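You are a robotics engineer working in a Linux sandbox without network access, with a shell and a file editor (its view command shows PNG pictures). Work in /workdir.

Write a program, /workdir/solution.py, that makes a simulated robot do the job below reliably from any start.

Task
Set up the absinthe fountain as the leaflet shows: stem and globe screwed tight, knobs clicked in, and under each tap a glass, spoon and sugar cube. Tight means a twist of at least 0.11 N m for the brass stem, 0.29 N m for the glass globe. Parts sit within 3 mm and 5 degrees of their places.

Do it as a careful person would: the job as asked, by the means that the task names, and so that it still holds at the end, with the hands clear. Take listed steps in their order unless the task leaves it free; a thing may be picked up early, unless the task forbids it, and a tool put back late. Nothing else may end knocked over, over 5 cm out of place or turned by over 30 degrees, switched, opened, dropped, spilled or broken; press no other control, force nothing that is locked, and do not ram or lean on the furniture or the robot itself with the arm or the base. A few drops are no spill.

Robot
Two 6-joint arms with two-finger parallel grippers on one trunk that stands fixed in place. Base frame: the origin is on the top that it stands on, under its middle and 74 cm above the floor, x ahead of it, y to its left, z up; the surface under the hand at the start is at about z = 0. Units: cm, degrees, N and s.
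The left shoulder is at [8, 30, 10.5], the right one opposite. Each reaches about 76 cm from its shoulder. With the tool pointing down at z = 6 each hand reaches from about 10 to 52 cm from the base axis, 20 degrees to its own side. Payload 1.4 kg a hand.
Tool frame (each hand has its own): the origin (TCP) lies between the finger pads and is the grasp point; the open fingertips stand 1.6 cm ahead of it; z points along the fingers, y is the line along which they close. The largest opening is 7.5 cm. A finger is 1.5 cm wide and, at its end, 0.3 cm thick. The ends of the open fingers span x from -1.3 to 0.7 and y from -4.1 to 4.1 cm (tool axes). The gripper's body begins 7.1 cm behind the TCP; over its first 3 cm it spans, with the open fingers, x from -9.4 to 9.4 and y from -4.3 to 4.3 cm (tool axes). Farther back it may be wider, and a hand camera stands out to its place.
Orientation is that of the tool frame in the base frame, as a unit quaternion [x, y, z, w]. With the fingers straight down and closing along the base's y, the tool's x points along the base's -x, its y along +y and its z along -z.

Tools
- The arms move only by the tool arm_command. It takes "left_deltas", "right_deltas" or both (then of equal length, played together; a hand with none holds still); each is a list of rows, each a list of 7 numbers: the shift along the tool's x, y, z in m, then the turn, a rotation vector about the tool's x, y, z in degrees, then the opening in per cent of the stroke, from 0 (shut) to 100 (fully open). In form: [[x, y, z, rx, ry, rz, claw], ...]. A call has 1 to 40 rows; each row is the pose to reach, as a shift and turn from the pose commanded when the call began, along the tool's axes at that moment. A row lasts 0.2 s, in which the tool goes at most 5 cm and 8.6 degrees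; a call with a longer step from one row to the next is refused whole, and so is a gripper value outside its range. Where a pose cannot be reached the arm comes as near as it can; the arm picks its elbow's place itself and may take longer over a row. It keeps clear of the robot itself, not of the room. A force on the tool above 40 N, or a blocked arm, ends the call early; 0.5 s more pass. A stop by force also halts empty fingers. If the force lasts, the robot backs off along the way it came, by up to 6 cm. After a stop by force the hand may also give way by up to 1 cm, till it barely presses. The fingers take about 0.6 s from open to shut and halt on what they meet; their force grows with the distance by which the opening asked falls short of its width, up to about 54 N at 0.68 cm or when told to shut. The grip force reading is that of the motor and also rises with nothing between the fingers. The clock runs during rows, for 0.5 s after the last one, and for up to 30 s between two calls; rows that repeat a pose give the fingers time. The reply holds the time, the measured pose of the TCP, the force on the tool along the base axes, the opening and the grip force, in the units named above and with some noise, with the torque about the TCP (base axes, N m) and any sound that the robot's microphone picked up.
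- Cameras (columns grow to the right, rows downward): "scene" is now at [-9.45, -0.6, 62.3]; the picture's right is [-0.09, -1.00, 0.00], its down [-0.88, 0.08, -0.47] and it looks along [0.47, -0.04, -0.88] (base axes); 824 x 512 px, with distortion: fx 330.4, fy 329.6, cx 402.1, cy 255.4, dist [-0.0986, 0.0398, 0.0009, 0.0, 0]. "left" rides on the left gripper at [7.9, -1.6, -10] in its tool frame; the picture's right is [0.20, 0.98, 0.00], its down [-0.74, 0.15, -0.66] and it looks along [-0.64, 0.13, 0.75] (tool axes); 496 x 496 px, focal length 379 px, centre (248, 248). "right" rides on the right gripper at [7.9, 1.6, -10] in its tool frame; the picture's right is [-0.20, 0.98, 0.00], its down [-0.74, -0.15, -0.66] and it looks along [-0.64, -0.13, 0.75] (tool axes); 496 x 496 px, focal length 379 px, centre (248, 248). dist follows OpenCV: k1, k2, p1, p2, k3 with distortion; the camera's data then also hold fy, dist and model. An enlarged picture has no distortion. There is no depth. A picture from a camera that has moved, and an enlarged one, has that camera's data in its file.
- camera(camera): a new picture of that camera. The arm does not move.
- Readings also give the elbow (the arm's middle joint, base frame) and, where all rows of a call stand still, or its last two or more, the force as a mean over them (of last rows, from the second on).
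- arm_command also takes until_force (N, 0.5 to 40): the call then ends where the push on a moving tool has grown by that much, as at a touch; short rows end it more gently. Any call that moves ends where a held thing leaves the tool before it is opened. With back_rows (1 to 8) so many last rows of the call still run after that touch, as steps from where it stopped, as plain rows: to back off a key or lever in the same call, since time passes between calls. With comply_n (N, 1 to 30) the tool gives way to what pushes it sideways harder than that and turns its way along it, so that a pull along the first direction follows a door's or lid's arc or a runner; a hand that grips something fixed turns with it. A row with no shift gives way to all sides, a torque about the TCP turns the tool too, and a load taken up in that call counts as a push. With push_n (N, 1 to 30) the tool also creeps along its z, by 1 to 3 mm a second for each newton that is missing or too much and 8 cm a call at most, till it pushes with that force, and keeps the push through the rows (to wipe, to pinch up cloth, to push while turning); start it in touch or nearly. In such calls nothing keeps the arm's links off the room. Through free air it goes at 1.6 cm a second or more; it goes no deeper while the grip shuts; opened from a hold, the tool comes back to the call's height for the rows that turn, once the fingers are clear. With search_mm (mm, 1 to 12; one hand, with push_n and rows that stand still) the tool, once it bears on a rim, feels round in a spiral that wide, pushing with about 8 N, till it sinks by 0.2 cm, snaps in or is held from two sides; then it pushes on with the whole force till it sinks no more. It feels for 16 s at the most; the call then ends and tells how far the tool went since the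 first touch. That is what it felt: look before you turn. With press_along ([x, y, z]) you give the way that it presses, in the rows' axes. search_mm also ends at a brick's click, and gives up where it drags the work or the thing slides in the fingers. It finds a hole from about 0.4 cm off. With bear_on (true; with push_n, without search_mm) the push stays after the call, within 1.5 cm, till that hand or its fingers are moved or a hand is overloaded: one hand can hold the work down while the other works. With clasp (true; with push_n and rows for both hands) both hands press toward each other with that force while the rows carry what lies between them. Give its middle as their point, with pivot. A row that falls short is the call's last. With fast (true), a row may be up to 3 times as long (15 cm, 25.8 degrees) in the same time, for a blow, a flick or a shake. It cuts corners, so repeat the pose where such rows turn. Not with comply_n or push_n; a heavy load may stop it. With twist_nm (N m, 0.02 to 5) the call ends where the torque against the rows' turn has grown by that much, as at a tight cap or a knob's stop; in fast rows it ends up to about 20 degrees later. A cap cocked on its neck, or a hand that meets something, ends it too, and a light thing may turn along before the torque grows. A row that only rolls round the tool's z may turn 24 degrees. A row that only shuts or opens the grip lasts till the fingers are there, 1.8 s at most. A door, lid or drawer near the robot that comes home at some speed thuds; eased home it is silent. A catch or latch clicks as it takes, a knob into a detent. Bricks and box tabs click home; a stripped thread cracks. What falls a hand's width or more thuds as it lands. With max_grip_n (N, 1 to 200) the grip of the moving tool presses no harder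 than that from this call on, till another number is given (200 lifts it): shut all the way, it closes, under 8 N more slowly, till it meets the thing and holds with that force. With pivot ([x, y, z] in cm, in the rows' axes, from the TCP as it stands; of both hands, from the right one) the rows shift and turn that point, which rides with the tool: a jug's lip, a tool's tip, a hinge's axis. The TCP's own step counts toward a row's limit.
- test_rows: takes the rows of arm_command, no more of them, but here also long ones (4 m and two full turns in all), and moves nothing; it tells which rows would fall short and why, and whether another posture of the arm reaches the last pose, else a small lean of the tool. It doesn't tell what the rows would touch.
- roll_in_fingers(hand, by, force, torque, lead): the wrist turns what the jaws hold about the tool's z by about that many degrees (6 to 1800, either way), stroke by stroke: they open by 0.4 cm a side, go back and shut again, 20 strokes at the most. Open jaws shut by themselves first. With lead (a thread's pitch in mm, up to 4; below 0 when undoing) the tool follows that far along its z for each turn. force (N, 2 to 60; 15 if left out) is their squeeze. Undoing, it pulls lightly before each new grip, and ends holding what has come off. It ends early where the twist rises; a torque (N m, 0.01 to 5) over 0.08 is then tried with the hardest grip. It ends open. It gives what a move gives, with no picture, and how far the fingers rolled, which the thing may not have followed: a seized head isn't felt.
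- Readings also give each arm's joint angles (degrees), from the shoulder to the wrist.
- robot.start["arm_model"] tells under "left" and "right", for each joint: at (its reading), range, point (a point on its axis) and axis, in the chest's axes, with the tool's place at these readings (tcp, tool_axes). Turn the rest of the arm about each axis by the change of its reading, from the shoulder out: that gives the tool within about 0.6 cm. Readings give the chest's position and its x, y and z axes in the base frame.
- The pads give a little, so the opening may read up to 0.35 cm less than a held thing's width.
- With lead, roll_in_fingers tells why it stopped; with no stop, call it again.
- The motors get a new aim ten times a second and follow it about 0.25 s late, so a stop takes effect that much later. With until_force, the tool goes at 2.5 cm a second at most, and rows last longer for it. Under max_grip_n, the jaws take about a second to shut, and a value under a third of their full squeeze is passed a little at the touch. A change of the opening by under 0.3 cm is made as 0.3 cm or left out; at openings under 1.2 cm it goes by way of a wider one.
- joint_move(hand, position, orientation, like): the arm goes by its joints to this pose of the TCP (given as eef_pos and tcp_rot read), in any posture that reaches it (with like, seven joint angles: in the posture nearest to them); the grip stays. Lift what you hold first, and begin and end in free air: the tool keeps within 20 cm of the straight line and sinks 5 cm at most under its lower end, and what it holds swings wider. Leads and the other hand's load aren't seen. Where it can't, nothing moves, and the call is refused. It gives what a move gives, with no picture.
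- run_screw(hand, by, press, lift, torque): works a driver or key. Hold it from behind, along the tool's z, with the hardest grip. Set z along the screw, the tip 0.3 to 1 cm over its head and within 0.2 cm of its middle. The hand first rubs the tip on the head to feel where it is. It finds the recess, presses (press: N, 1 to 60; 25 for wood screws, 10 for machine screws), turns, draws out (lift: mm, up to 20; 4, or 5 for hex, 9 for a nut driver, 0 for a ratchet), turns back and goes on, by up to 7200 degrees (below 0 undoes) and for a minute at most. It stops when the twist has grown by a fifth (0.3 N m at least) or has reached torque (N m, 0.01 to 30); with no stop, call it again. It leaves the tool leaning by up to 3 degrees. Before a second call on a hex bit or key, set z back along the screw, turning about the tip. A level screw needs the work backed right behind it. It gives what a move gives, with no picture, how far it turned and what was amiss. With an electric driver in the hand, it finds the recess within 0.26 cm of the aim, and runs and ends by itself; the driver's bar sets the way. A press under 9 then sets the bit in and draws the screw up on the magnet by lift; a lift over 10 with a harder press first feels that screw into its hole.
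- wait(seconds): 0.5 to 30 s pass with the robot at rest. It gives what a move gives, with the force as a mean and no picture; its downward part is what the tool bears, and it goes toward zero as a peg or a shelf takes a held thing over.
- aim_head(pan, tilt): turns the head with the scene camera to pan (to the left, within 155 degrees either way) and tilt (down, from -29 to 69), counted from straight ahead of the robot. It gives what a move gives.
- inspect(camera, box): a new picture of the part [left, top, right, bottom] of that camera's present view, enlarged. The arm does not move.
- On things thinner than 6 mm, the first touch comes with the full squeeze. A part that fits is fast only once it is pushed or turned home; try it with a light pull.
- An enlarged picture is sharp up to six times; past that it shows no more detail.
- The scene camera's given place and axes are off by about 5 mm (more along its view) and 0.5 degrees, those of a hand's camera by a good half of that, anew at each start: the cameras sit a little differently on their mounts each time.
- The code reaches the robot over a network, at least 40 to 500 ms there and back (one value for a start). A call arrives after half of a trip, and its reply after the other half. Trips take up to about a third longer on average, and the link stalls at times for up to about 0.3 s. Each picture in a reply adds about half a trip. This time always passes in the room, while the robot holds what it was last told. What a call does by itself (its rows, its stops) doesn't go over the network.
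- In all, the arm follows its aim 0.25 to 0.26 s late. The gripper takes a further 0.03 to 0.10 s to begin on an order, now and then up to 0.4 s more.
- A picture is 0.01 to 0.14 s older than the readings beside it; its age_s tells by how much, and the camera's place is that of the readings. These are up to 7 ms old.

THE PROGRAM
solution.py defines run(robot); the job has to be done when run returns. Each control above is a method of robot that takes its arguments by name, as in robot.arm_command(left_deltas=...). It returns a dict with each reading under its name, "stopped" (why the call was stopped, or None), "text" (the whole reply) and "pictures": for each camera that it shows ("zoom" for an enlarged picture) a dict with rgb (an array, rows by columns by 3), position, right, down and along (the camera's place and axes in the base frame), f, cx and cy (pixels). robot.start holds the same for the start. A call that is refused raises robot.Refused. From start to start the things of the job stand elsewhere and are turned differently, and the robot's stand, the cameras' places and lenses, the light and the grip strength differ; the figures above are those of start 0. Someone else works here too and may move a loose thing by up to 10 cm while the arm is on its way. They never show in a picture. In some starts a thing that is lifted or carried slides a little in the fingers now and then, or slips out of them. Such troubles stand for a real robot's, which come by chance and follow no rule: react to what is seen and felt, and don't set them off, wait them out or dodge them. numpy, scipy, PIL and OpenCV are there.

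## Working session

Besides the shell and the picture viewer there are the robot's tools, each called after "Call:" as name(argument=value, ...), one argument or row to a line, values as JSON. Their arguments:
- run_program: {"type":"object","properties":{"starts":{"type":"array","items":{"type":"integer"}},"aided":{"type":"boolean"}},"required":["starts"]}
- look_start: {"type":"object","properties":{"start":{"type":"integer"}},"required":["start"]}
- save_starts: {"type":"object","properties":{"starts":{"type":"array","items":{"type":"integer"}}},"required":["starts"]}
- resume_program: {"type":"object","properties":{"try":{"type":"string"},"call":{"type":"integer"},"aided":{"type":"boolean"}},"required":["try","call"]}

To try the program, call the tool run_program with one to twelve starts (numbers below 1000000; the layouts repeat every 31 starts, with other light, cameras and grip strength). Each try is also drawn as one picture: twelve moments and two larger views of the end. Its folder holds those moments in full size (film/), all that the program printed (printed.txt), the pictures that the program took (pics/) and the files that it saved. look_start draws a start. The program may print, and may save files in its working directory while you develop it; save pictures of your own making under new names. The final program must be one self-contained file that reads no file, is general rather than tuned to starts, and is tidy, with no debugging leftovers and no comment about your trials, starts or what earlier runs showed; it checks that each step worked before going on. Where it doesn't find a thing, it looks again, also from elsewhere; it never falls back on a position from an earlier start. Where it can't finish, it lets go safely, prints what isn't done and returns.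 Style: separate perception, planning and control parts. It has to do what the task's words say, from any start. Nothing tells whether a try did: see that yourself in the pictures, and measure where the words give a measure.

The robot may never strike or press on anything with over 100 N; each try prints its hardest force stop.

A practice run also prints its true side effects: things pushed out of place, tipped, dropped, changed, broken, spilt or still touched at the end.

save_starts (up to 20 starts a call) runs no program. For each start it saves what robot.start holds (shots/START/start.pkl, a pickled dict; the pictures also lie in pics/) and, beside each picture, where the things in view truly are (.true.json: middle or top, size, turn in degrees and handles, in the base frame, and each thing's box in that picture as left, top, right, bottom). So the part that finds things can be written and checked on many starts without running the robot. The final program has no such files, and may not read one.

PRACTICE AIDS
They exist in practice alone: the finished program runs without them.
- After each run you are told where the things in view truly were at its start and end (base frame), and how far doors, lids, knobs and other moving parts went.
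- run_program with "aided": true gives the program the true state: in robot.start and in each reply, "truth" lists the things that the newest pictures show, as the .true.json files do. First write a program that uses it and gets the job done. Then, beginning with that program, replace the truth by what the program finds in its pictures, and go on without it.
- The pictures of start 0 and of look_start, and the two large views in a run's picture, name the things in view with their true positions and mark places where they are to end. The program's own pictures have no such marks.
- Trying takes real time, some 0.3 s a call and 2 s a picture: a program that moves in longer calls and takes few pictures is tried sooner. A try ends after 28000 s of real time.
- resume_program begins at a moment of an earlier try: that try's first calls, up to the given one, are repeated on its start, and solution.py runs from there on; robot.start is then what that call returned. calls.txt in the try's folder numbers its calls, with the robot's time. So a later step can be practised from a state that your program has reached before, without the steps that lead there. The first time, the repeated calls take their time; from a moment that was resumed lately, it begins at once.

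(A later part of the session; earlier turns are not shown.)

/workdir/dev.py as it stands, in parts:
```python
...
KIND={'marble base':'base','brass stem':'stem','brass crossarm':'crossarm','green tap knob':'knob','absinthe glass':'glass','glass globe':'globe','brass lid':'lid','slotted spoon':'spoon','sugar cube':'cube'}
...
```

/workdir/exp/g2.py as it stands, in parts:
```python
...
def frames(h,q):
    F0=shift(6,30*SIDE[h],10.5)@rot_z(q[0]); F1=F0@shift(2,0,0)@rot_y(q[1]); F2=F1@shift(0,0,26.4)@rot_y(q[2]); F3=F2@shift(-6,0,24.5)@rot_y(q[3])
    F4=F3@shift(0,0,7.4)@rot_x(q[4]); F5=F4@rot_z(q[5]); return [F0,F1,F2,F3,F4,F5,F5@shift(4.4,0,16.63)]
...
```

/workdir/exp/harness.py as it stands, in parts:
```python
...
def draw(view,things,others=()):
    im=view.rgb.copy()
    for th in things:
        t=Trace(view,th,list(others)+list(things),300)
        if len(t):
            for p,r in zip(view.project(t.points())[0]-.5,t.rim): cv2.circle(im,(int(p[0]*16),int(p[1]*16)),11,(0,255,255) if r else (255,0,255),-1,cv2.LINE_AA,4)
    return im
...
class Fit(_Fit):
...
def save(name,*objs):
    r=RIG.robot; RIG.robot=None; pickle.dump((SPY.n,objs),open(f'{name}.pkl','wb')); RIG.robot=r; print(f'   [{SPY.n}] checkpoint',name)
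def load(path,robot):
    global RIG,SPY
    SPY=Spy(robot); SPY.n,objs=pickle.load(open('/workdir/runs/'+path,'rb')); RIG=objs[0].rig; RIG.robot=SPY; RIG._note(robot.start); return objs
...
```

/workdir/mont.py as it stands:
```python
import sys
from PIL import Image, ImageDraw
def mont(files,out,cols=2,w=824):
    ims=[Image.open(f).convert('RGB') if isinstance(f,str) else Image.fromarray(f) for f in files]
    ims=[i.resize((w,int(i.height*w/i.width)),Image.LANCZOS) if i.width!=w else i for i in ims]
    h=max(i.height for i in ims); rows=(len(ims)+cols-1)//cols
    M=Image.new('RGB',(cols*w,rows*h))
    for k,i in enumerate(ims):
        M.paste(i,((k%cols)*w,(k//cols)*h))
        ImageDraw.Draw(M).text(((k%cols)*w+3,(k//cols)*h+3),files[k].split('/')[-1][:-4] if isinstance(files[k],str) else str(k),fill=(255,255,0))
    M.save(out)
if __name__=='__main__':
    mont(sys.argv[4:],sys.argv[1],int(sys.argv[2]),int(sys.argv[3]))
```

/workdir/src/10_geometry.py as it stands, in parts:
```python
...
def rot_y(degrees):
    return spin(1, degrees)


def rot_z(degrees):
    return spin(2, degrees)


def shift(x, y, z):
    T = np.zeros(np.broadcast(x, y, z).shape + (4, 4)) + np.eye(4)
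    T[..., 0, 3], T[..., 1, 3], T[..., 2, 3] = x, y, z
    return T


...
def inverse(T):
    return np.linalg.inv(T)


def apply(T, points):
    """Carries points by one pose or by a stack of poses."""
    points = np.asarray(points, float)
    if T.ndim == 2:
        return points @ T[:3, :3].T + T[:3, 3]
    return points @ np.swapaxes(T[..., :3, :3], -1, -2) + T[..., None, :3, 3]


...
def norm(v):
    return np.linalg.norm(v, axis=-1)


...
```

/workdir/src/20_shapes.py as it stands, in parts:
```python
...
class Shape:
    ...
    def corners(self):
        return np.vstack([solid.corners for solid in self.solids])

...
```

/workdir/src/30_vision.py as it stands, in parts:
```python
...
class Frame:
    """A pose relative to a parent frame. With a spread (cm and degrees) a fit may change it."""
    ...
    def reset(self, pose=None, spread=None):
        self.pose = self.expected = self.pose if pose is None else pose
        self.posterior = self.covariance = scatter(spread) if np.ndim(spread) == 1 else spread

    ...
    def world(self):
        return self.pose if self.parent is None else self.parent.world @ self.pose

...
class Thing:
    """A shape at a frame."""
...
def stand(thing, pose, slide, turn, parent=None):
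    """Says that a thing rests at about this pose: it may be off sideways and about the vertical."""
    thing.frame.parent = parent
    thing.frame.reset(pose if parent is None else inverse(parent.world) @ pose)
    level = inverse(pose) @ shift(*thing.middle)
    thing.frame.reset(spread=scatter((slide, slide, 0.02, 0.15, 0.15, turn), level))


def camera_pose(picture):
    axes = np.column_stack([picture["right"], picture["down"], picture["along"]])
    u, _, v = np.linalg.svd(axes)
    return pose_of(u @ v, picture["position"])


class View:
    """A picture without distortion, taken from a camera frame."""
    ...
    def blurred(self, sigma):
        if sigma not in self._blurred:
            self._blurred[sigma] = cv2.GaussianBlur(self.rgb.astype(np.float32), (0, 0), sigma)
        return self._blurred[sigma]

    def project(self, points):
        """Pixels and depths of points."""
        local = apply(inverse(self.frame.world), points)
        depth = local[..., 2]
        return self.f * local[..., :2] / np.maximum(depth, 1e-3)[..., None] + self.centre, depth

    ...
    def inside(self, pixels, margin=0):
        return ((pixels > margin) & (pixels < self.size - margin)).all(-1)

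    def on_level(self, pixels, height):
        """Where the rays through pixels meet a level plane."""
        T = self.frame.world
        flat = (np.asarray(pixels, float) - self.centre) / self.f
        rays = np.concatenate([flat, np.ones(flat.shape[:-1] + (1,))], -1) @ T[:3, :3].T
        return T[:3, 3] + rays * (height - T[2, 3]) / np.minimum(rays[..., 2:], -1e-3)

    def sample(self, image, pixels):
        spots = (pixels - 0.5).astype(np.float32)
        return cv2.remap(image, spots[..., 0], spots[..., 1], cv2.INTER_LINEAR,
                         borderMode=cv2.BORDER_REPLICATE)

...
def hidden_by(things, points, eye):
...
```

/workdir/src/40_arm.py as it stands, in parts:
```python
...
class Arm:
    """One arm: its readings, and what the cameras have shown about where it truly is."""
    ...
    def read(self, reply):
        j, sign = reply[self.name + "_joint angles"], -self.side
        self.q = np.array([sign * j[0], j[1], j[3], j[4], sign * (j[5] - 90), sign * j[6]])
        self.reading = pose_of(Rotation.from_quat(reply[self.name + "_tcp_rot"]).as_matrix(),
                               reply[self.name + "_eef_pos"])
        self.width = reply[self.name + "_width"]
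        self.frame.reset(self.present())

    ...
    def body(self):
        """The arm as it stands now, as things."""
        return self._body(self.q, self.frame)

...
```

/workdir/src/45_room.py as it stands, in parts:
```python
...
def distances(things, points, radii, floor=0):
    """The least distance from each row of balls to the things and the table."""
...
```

View /workdir/pics/m1.png

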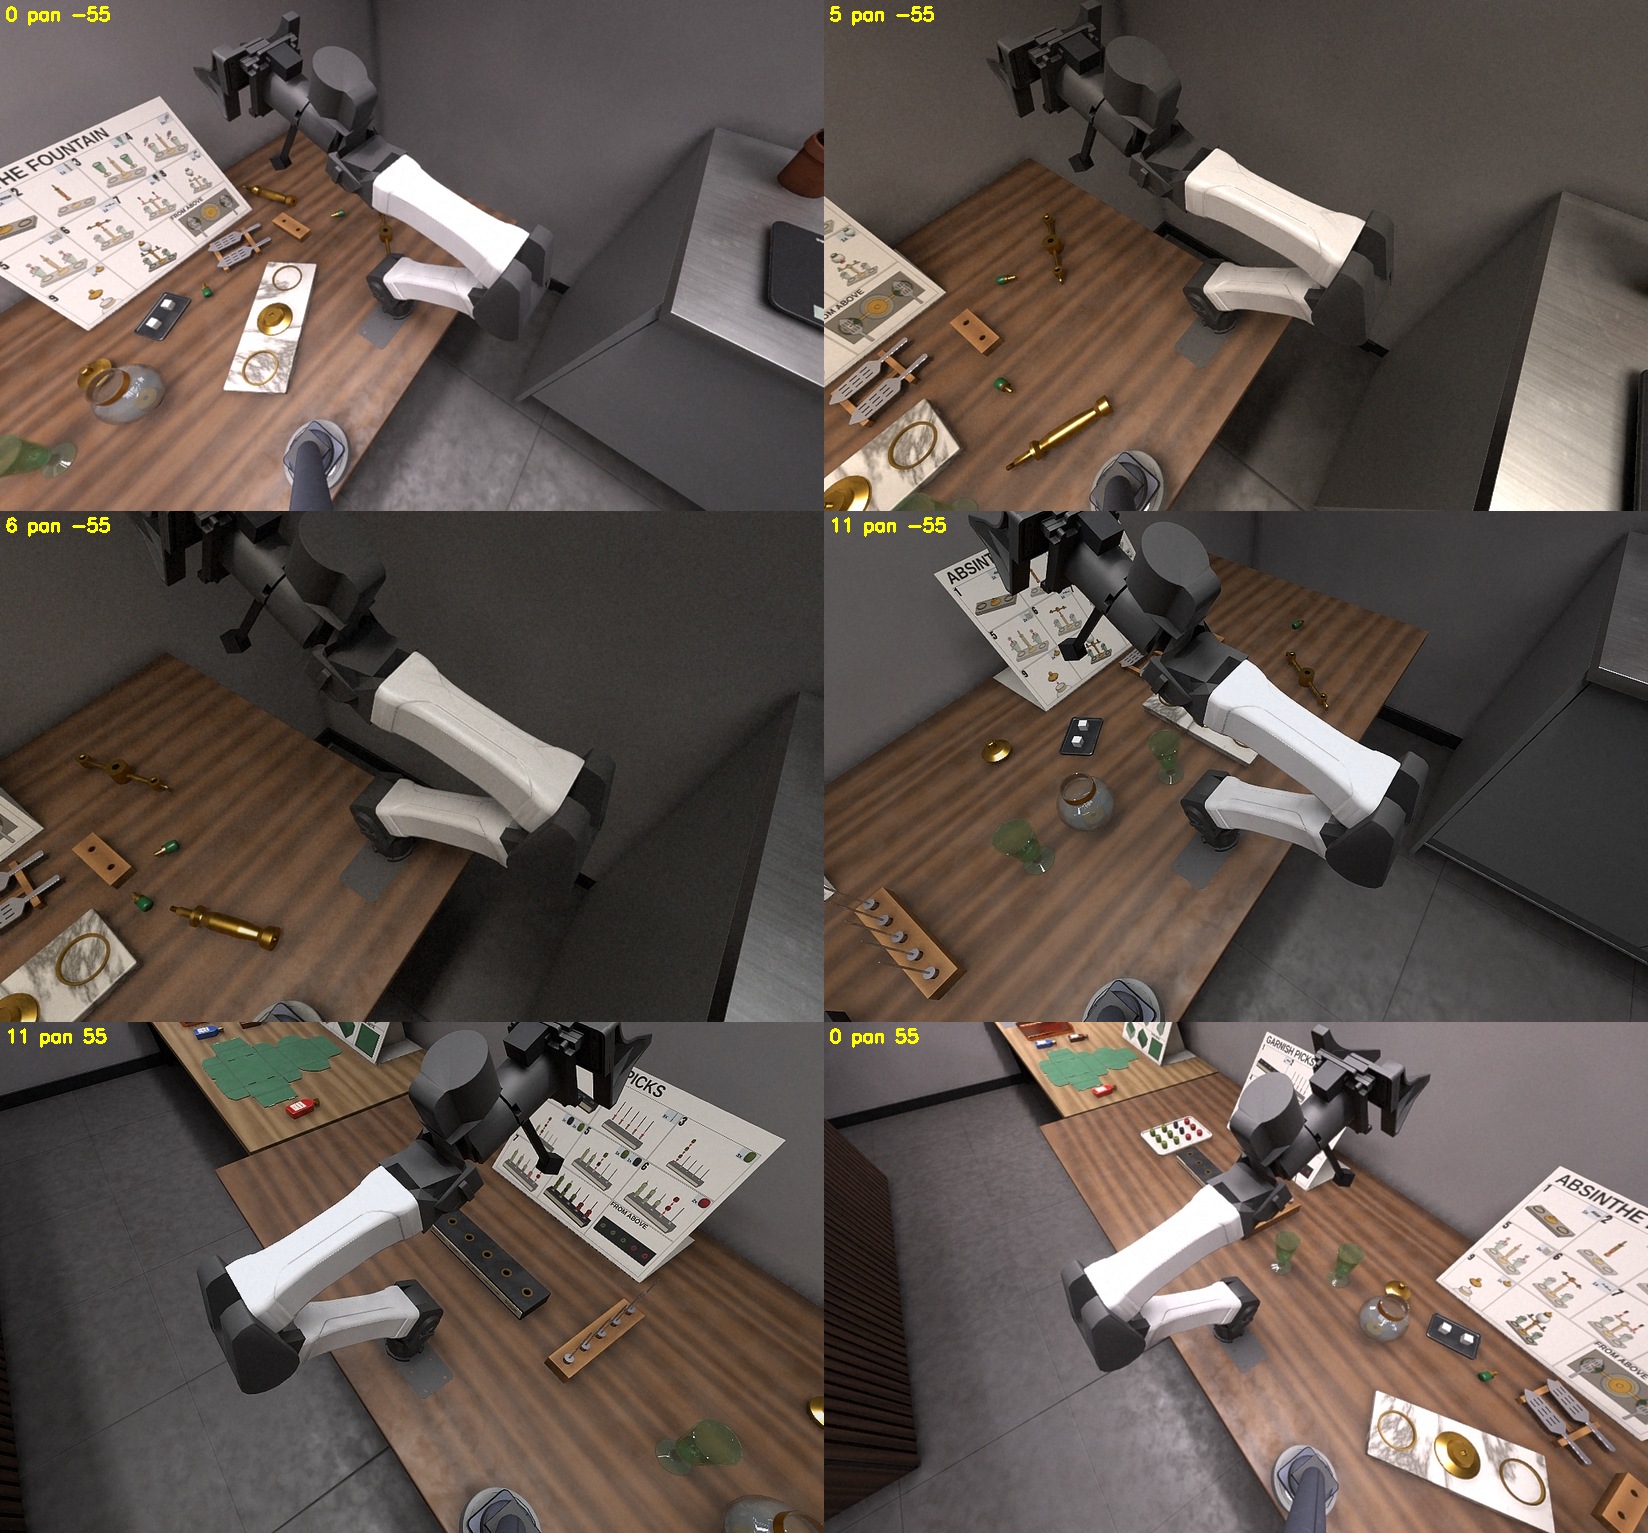

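```bash
cd /workdir; cat > exp/m3.py <<'E'
from dev import *
def V(s,k):
    d=pickle.load(open(f'data/survey{s}.pkl','rb')); p=d[1][k][2]; p=dict(p,rgb=cv2.imdecode(p['rgb'],1)); return View(p,Frame(camera_pose(p)))
print('skirting 6',V(6,0).on_level([(330,745-512),(590,886-512)],-74)); print('11',V(11,0).on_level([(616,742-512)],-74)); print('0',V(0,0).on_level([(560,292)],-74))
print('table corners 6',V(6,0).on_level([(163,653-512),(355,1020-512)],0),'11',V(11,0).on_level([(1428-824,632-512)],0),V(11,2).on_level([(217,1170-1023)],0))
for z in(0,10,16,20,30): print(z,V(0,0).on_level([(715,130),(662,312)],z).ravel()+[0,31.5,0]*2,V(5,0).on_level([(1565-824,193)],z).ravel()+[0,1.5,0],V(11,0).on_level([(1590-824,680-512),(1622-824,535-512)],z).ravel()+[0,71.5,0]*2)
E
PYTHONPATH=$PYTHONPATH:exp:. python exp/m3.py
```

```text
skirting 6 [[ 73.57 -76.85 -74.  ]
 [-34.44 -81.03 -74.  ]]
11 [[ -28.41 -152.38  -74.  ]]
0 [[ -32.92 -110.8   -74.  ]]
table corners 6 [[ 74.7  -37.15   0.  ]
 [ -4.06  -6.56   0.  ]] 11 [[  -5.17 -109.06    0.  ]] [[-4.97 95.78  0.  ]]
0 [ -43.75 -114.45    0.    -41.42  -30.73    0.  ] [ -43.88 -103.98    0.  ] [ -42.76  -41.29    0.    -42.42 -129.93    0.  ]
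10 [-38.68 -92.31  10.   -36.73 -21.84  10.  ] [-38.79 -88.24  10.  ] [-37.85 -24.4   10.   -37.56 -99.01  10.  ]
16 [-35.65 -79.02  16.   -33.91 -16.5   16.  ] [-35.74 -78.8   16.  ] [-34.9  -14.27  16.   -34.65 -80.46  16.  ]
20 [-33.62 -70.16  20.   -32.03 -12.95  20.  ] [-33.71 -72.5   20.  ] [-32.94  -7.51  20.   -32.71 -68.09  20.  ]
30 [-28.56 -48.02  30.   -27.34  -4.06  30.  ] [-28.62 -56.76  30.  ] [-28.03   9.38  30.   -27.86 -37.17  30.  ]
```

```bash
cd /workdir; cat > exp/sv.py <<'E'
"""old survey data as views and true things"""
from dev import *
KIND.update({'small wooden block':'block','spoon rest':'rest','sugar dish':'dish','pick block':'pick block'})
def unpack(p): return dict(p,rgb=cv2.imdecode(p['rgb'],1))
class Old:
    def __init__(s,n):
        s.truth,s.data,s.reply,_=pickle.load(open(f'/workdir/data/survey{n}.pkl','rb')); s.arms=[Arm('left',1),Arm('right',-1)]
        for a in s.arms: a.read(s.reply)
        s.block=[t for a in s.arms for t in a.body()]; s.head=Frame(np.eye(4),None); s.frames=[Frame(camera_pose(d[1])) for d in s.data]
    def view(s,k,j=None):
        p=unpack(s.data[k][2] if j is None else s.data[k][3][j]); return View(p,Frame(inverse(camera_pose(s.data[k][1]))@camera_pose(p),None,s.frames[k]),s.block)
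    def things(s):
        out=[]
        for t in s.truth:
            k=KIND.get(t['name']); c=np.array(t['centre'])
            if k is None: continue
            if k in('stem','knob'): T=shift(*c)@rot_z(t['yaw'])@rot_y(t['tilt'])@shift(0,0,-t['size'][2]/2)
            else: T=shift(c[0],c[1],t['foot_top_z'][0])@rot_z(t['yaw'])@shift(0,2.38*(k=='spoon'),0)
            th=Thing(k,Frame()); stand(th,T,.05,.5); out.append(th)
        return out
    def calibrate(s,things):
        base=things[0]; 
        for k in(1,0,2):
            F=s.frames[k]; F.reset(spread=(.5,.5,1,.5,.5,.5)); V=s.view(k); Fit([(V,t) for t in things if t.kind in('base','globe','glass','lid','crossarm')],things); F.reset()
E
cat > exp/c1.py <<'E'
from sv import *
S={}
for n in range(16):
    O=Old(n); things=O.things(); O.calibrate(things); V=O.view(1); L=np.log(V.blurred(.7)+8)
    g=np.array(list(itertools.product(np.arange(12,50,1.),np.arange(-30,30,1.),[0]))); px=V.project(g)[0]; tab=V.sample(L,px[None])[0]; ref=np.median(tab,0)
    eye=V.frame.world[:3,3]; free=~hidden_by(things+O.block,g,eye)&(distances(things,g[:,None],np.zeros(1),-9)>2.5)
    S.setdefault('table',[]).append(tab[free]-ref); print(n,np.exp(ref)-8)
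    for th in things:
        probes={'base':[('marble',[(x,y,2.1) for x in np.arange(-13,13.1,1) for y in(-4.6,4.6)])],
          'stem':[('brass stem',[(0,0,z) for z in np.arange(.5,12,.4)])],'crossarm':[('brass cross',[(x,0,1.2) for x in np.arange(-8,8.1,.4)])],
          'lid':[('brass lid',[(x,y,1.5) for x in(-1.4,-.7,0,.7,1.4) for y in(-1.4,-.7,0,.7,1.4)])],'knob':[('knob',[(0,0,z) for z in(2.4,2.7,3.0)])],
          'glass':[('glass',[(x,y,z) for z in np.arange(5,10,1) for x in(-1,0,1) for y in(-1,0,1)])],'globe':[('globe',[(x,y,z) for z in(3,4,5) for x in(-2,0,2) for y in(-2.5,0,2.5)])],
          'spoon':[('spoon',[(x,y,.2) for x in(-.45,.45) for y in np.arange(-2.5,2.6,.5)])],'cube':[('cube',[(0,0,1.6),(0,0,1.2),(0,0,.8)])],
          'dish':[('dish',[(x,y,.4) for x in np.arange(-4,4.1,1) for y in(-2.4,2.4)])],'block':[('wood',[(x,y,2) for x in np.arange(-4,4.1,1) for y in(-1.2,1.2)])],
          'pick block':[('wood2',[(x,y,2.6) for x in np.arange(-9,9.1,1) for y in(-1.7,1.7)])],'rest':[('wood3',[(x,y,1.6) for x in(-3.9,3.9) for y in np.arange(-4,4.1,.5)])]}[th.kind]
        for name,p in probes:
            p=apply(th.pose,p); px=V.project(p)[0]; ok=V.inside(px,2)&~hidden_by([t for t in things if t is not th]+O.block,p,eye)
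            if ok.any(): S.setdefault(name,[]).append(V.sample(L,px[None][:,ok])[0]-ref)
M=np.array([[1/3,1/3,1/3],[1,-1,0],[0,1,-1]]).T
im=np.full((800,1600,3),255,np.uint8); cols=[(150,100,50),(0,0,0),(200,150,0),(255,0,0),(255,200,0),(0,200,0),(100,200,100),(0,0,255),(0,200,200),(200,0,200),(100,100,100),(255,120,120),(120,60,160),(255,0,120)]
for (k,v),c in zip(S.items(),cols):
    v=np.vstack(v)@M; print(f'{k:12s}',len(v),*[np.percentile(v[:,i],[3,15,50,85,97]) for i in range(3)],c)
    for a,b,d in v[::max(1,len(v)//1500)]:
        cv2.circle(im,(int(500+b*400),int(500-d*400)),2,c,-1); cv2.circle(im,(int(1200+a*250),int(500-d*400)),2,c,-1)
Image.fromarray(im).save('pics/m1.png')
E
PYTHONPATH=$PYTHONPATH:exp:. python exp/c1.py
```

```text
0 [123.61  92.71  75.79]
1 [118.22  90.53  69.48]
2 [111.92  80.08  58.58]
3 [128.61  94.64  67.72]
4 [132.   100.14  73.15]
5 [112.79  82.65  60.14]
6 [93.85 70.21 50.66]
7 [120.79  92.46  74.19]
8 [127.14  98.03  73.76]
9 [101.16  79.96  63.44]
10 [90.99 69.74 50.49]
11 [99.89 77.16 60.01]
12 [109.73  89.75  71.7 ]
13 [113.25  83.15  65.61]
14 [98.64 73.6  55.35]
15 [106.71  83.46  61.65]
table        17844 [-0.3  -0.15  0.01  0.14  0.22] [-0.04 -0.02  0.01  0.04  0.06] [-0.09 -0.05 -0.01  0.04  0.07] (150, 100, 50)
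marble       837 [0.37 0.49 0.83 0.9  0.95] [-0.25 -0.22 -0.2  -0.19 -0.18] [-0.22 -0.2  -0.19 -0.17 -0.16] (0, 0, 0)
brass lid    326 [-0.84 -0.52 -0.21  0.61  0.89] [-0.22 -0.11  0.05  0.1   0.22] [0.01 0.21 0.61 0.74 1.03] (200, 150, 0)
glass        1370 [-0.45 -0.32 -0.18 -0.05  0.08] [-0.42 -0.34 -0.26 -0.22 -0.2 ] [0.01 0.06 0.11 0.19 0.25] (255, 0, 0)
spoon        704 [0.18 0.26 0.38 0.5  0.56] [-0.22 -0.21 -0.2  -0.19 -0.18] [-0.25 -0.24 -0.23 -0.22 -0.21] (255, 200, 0)
cube         96 [0.8  0.86 0.97 1.02 1.08] [-0.28 -0.27 -0.25 -0.22 -0.2 ] [-0.28 -0.26 -0.23 -0.21 -0.19] (0, 200, 0)
brass stem   435 [-0.59 -0.36  0.54  0.86  0.93] [-0.23 -0.2  -0.11  0.05  0.1 ] [-0.03  0.05  0.28  0.64  0.78] (100, 200, 100)
knob         87 [-0.97 -0.74 -0.48 -0.12  0.11] [-0.83 -0.63 -0.31 -0.09  0.1 ] [-0.04  0.04  0.19  0.39  0.52] (0, 0, 255)
globe        379 [-0.48 -0.06  0.11  0.31  0.59] [-0.26 -0.24 -0.21 -0.14  0.14] [-0.23 -0.21 -0.18 -0.04  0.36] (0, 200, 200)
wood         234 [0.06 0.08 0.16 0.22 0.29] [0.05 0.07 0.09 0.1  0.11] [0.16 0.18 0.2  0.22 0.23] (200, 0, 200)
wood3        282 [0.03 0.08 0.21 0.34 0.42] [-0.07 -0.02  0.05  0.08  0.1 ] [-0.09 -0.02  0.12  0.16  0.18] (100, 100, 100)
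wood2        211 [0.1  0.16 0.24 0.32 0.36] [-0.09  0.01  0.06  0.08  0.09] [-0.11  0.06  0.14  0.18  0.2 ] (255, 120, 120)
brass cross  577 [-1.15 -1.   -0.65  0.07  0.46] [-0.16 -0.03  0.06  0.2   0.28] [0.08 0.36 0.55 0.86 1.07] (120, 60, 160)
dish         162 [-0.57 -0.5  -0.39 -0.15  0.15] [-0.27 -0.25 -0.24 -0.22 -0.21] [-0.29 -0.27 -0.25 -0.23 -0.21] (255, 0, 120)
```

View /workdir/pics/m1.png

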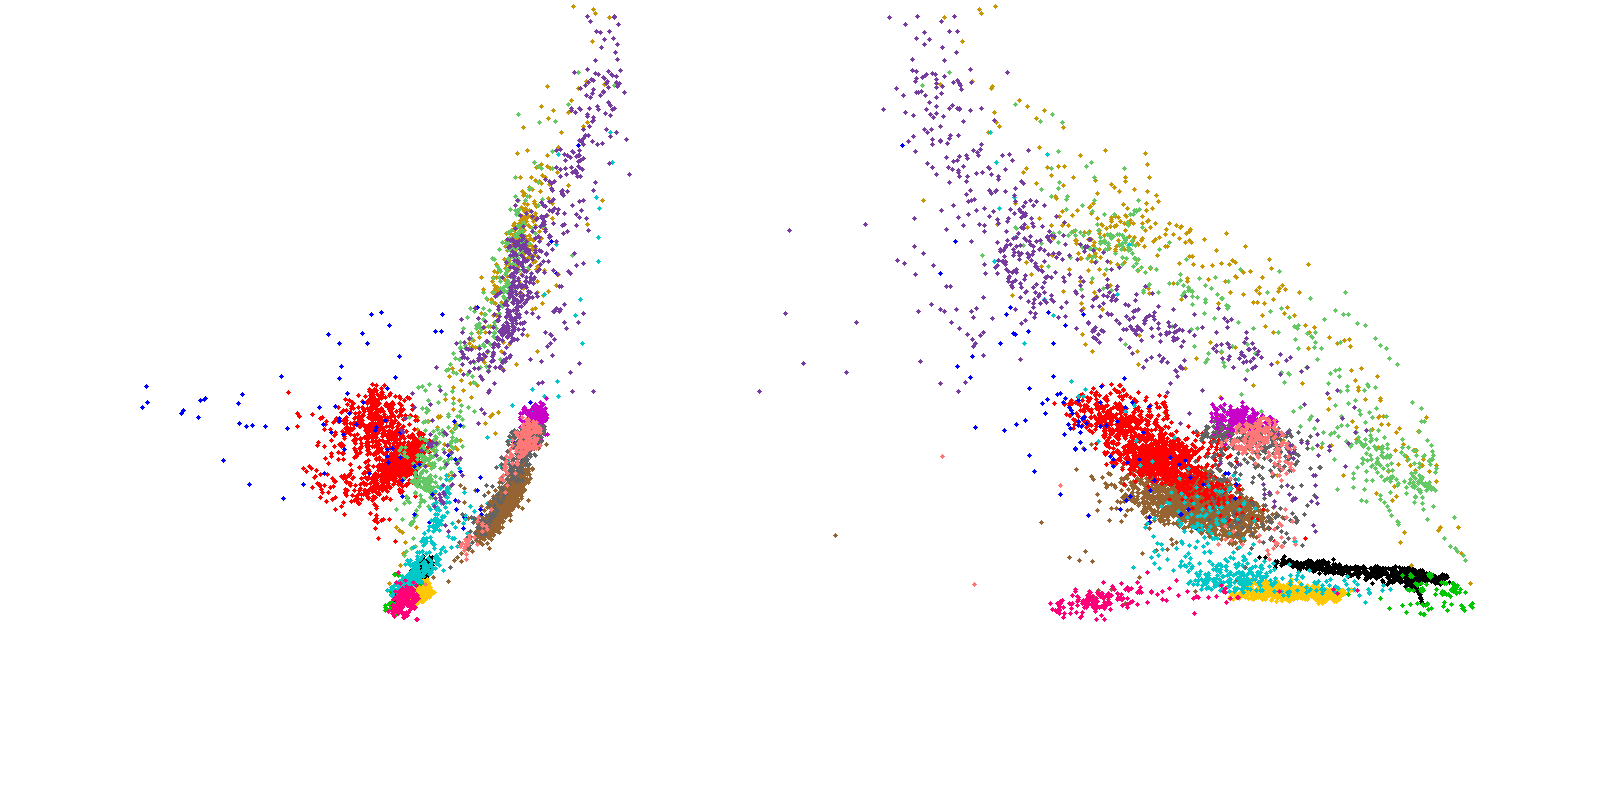

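```bash
cd /workdir; cat > exp/c2.py <<'E'
from sv import *
ims=[]
def crop(O,things,th,scale,size=(600,420)):
    best=None
    for k in range(3):
        for j in range(9):
            p=O.data[k][3][j]; V=View(dict(p,rgb=np.zeros((512,824,3),np.uint8)),Frame(inverse(camera_pose(O.data[k][1]))@camera_pose(p),None,O.frames[k])); px=V.project(th.corners())[0]
            m=min(px.min(),(V.size-px).min())
            if best is None or m>best[0]: best=(m,k,j)
    V=O.view(*best[1:]); sel=[t for t in things if norm(t.middle-th.middle)<9]
    if th.kind!='leaflet':
        V.frame.reset(spread=(.1,.1)); Fit([(V,t) for t in sel],things)
    c=V.project(th.middle)[0]*scale; a=draw(V,sel,things,scale); b=cv2.resize(V.rgb,None,fx=scale,fy=scale,interpolation=cv2.INTER_CUBIC)
    return [cv2.getRectSubPix(i,size,tuple(c)) for i in(a,b)]
for n,kind,sc in((1,'rest',2.5),(1,'dish',3),(1,'block',3),(11,'pick block',1.3)):
    O=Old(n); things=O.things(); O.calibrate(things); ims.append(np.hstack(crop(O,things,[t for t in things if t.kind==kind][0],sc)))
Image.fromarray(np.vstack(ims)).save('pics/m1.png')
E
PYTHONPATH=$PYTHONPATH:exp:. python exp/c2.py
```

```text
Traceback (most recent call last):
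  File "/workdir/exp/c2.py", line 16, in <module>
    O=Old(n); things=O.things(); O.calibrate(things); ims.append(np.hstack(crop(O,things,[t for t in things if t.kind==kind][0],sc)))
                                                                                         ~~~~~~~~~~~~~~~~~~~~~~~~~~~~~~~~~~~^^^
IndexError: list index out of range
```

```bash
cd /workdir; sed -i "s/((1,'rest',2.5),(1,'dish',3),(1,'block',3),(11,'pick block',1.3))/((3,'rest',2.5),(4,'dish',3),(1,'block',3),(11,'pick block',1.3))/" exp/c2.py; python - <<'E'
import pickle
for s in range(16):
    d=pickle.load(open(f'/workdir/data/survey{s}.pkl','rb'))
    print(s,[(t['name'],t['centre'],t['size'],t['yaw']) for t in d[0] if t['name'] in('spoon rest','sugar dish') or 'leaf' in t['name']])
E
PYTHONPATH=$PYTHONPATH:exp:. python exp/c2.py
```

```text
0 [('spoon rest', [46.6, -18.9, 0.8], [8.8, 9.6, 1.6], -105.0)]
1 [('spoon rest', [43.9, -18.4, 0.8], [8.8, 9.6, 1.6], -105.0)]
2 [('sugar dish', [47.3, 15.8, 0.4], [10.0, 7.0, 0.8], -82.0), ('fountain leaflet', [64.5, 10.8, 13.3], [42.0, 19.3, 26.5], -89.0)]
3 [('spoon rest', [45.7, -16.6, 0.8], [8.8, 9.6, 1.6], -85.0)]
4 [('spoon rest', [47.6, -20.0, 0.8], [8.8, 9.6, 1.6], -96.0)]
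5 [('sugar dish', [45.9, 28.8, 0.4], [10.0, 7.0, 0.8], -98.0), ('spoon rest', [45.7, 14.0, 0.8], [8.8, 9.6, 1.6], -86.0), ('fountain leaflet', [62.8, 18.3, 13.3], [42.0, 19.3, 26.5], -89.0)]
6 [('sugar dish', [43.6, 35.2, 0.4], [10.0, 7.0, 0.8], -85.0), ('spoon rest', [47.1, 11.3, 0.8], [8.8, 9.6, 1.6], -97.0), ('fountain leaflet', [63.6, 22.0, 13.3], [42.0, 19.3, 26.5], -90.0)]
7 [('spoon rest', [46.0, -26.1, 0.8], [8.8, 9.6, 1.6], -101.0)]
8 [('sugar dish', [47.5, 19.9, 0.4], [10.0, 7.0, 0.8], -83.0), ('spoon rest', [46.0, 2.9, 0.8], [8.8, 9.6, 1.6], -90.0)]
9 [('sugar dish', [47.6, 13.3, 0.4], [10.0, 7.0, 0.8], -92.0), ('spoon rest', [43.6, -7.2, 0.8], [8.8, 9.6, 1.6], -68.0)]
10 [('spoon rest', [46.2, -8.7, 0.8], [8.8, 9.6, 1.6], -91.0), ('sugar dish', [47.6, 8.4, 0.4], [10.0, 7.0, 0.8], -88.0)]
11 [('sugar dish', [42.6, -31.4, 0.4], [10.0, 7.0, 0.8], -58.0)]
12 [('spoon rest', [45.7, -18.0, 0.8], [8.8, 9.6, 1.6], -100.0)]
13 [('sugar dish', [39.3, 27.4, 0.4], [10.0, 7.0, 0.8], -74.0), ('spoon rest', [45.1, 14.1, 0.8], [8.8, 9.6, 1.6], -92.0), ('fountain leaflet', [63.8, 24.1, 13.3], [42.0, 19.3, 26.5], -92.0)]
14 [('sugar dish', [48.0, 12.6, 0.4], [10.0, 7.0, 0.8], -89.0), ('spoon rest', [47.0, -4.7, 0.8], [8.8, 9.6, 1.6], -87.0)]
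15 [('spoon rest', [45.1, -14.0, 0.8], [8.8, 9.6, 1.6], -83.0)]Traceback (most recent call last):
  File "/workdir/exp/c2.py", line 16, in <module>
    O=Old(n); things=O.things(); O.calibrate(things); ims.append(np.hstack(crop(O,things,[t for t in things if t.kind==kind][0],sc)))
                                                                                         ~~~~~~~~~~~~~~~~~~~~~~~~~~~~~~~~~~~^^^
IndexError: list index out of range
```

```bash
cd /workdir; sed -i "s/((3,'rest',2.5),(4,'dish',3),(1,'block',3),(11,'pick block',1.3))/((8,'rest',2.5),(8,'dish',3),(1,'block',3),(11,'pick block',1.3))/" exp/c2.py; PYTHONPATH=$PYTHONPATH:exp:. python exp/c2.py
```

```text
Traceback (most recent call last):
  File "/workdir/exp/c2.py", line 16, in <module>
    O=Old(n); things=O.things(); O.calibrate(things); ims.append(np.hstack(crop(O,things,[t for t in things if t.kind==kind][0],sc)))
                                                                                         ~~~~~~~~~~~~~~~~~~~~~~~~~~~~~~~~~~~^^^
IndexError: list index out of range
```

```bash
cd /workdir; python - <<'E'
import pickle
for s in range(16):
    d=pickle.load(open(f'/workdir/data/survey{s}.pkl','rb'))
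    print(s,[(t['name'],t['centre'],t['yaw']) for t in d[0] if 'block' in t['name'] or 'stand' in t['name'] or 'garn' in t['name']])
E
```

```text
0 [('small wooden block', [40.5, -31.5, 1.0], 0.0), ('pick block', [33.5, 51.0, 1.3], 0.0)]
1 [('small wooden block', [40.5, -31.5, 1.0], 0.0), ('pick block', [33.5, 51.0, 1.3], 0.0)]
2 [('small wooden block', [40.5, -11.5, 1.0], 0.0)]
3 [('small wooden block', [40.5, -31.5, 1.0], 0.0), ('pick block', [33.5, 51.0, 1.3], 0.0)]
4 [('small wooden block', [40.5, -31.5, 1.0], 0.0), ('pick block', [33.5, 51.0, 1.3], 0.0)]
5 [('small wooden block', [40.5, -1.5, 1.0], 0.0)]
6 [('small wooden block', [40.5, -1.5, 1.0], 0.0)]
7 []
8 [('small wooden block', [40.5, -11.5, 1.0], 0.0)]
9 [('small wooden block', [40.5, -21.5, 1.0], 0.0)]
10 [('small wooden block', [40.5, -21.5, 1.0], 0.0)]
11 [('black stand', [29.5, 35.0, 1.6], -90.0)]
12 [('small wooden block', [40.5, -31.5, 1.0], 0.0), ('pick block', [33.5, 51.0, 1.3], 0.0)]
13 []
14 [('small wooden block', [40.5, -21.5, 1.0], 0.0), ('pick block', [33.5, 61.0, 1.3], 0.0)]
15 [('small wooden block', [40.5, -31.5, 1.0], 0.0), ('pick block', [33.5, 51.0, 1.3], 0.0)]
```

```bash
cd /workdir; sed -i "s/(11,'pick block',1.3)/(4,'pick block',1.5)/" exp/c2.py; PYTHONPATH=$PYTHONPATH:exp:. python exp/c2.py
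```

```text
(no output)
```

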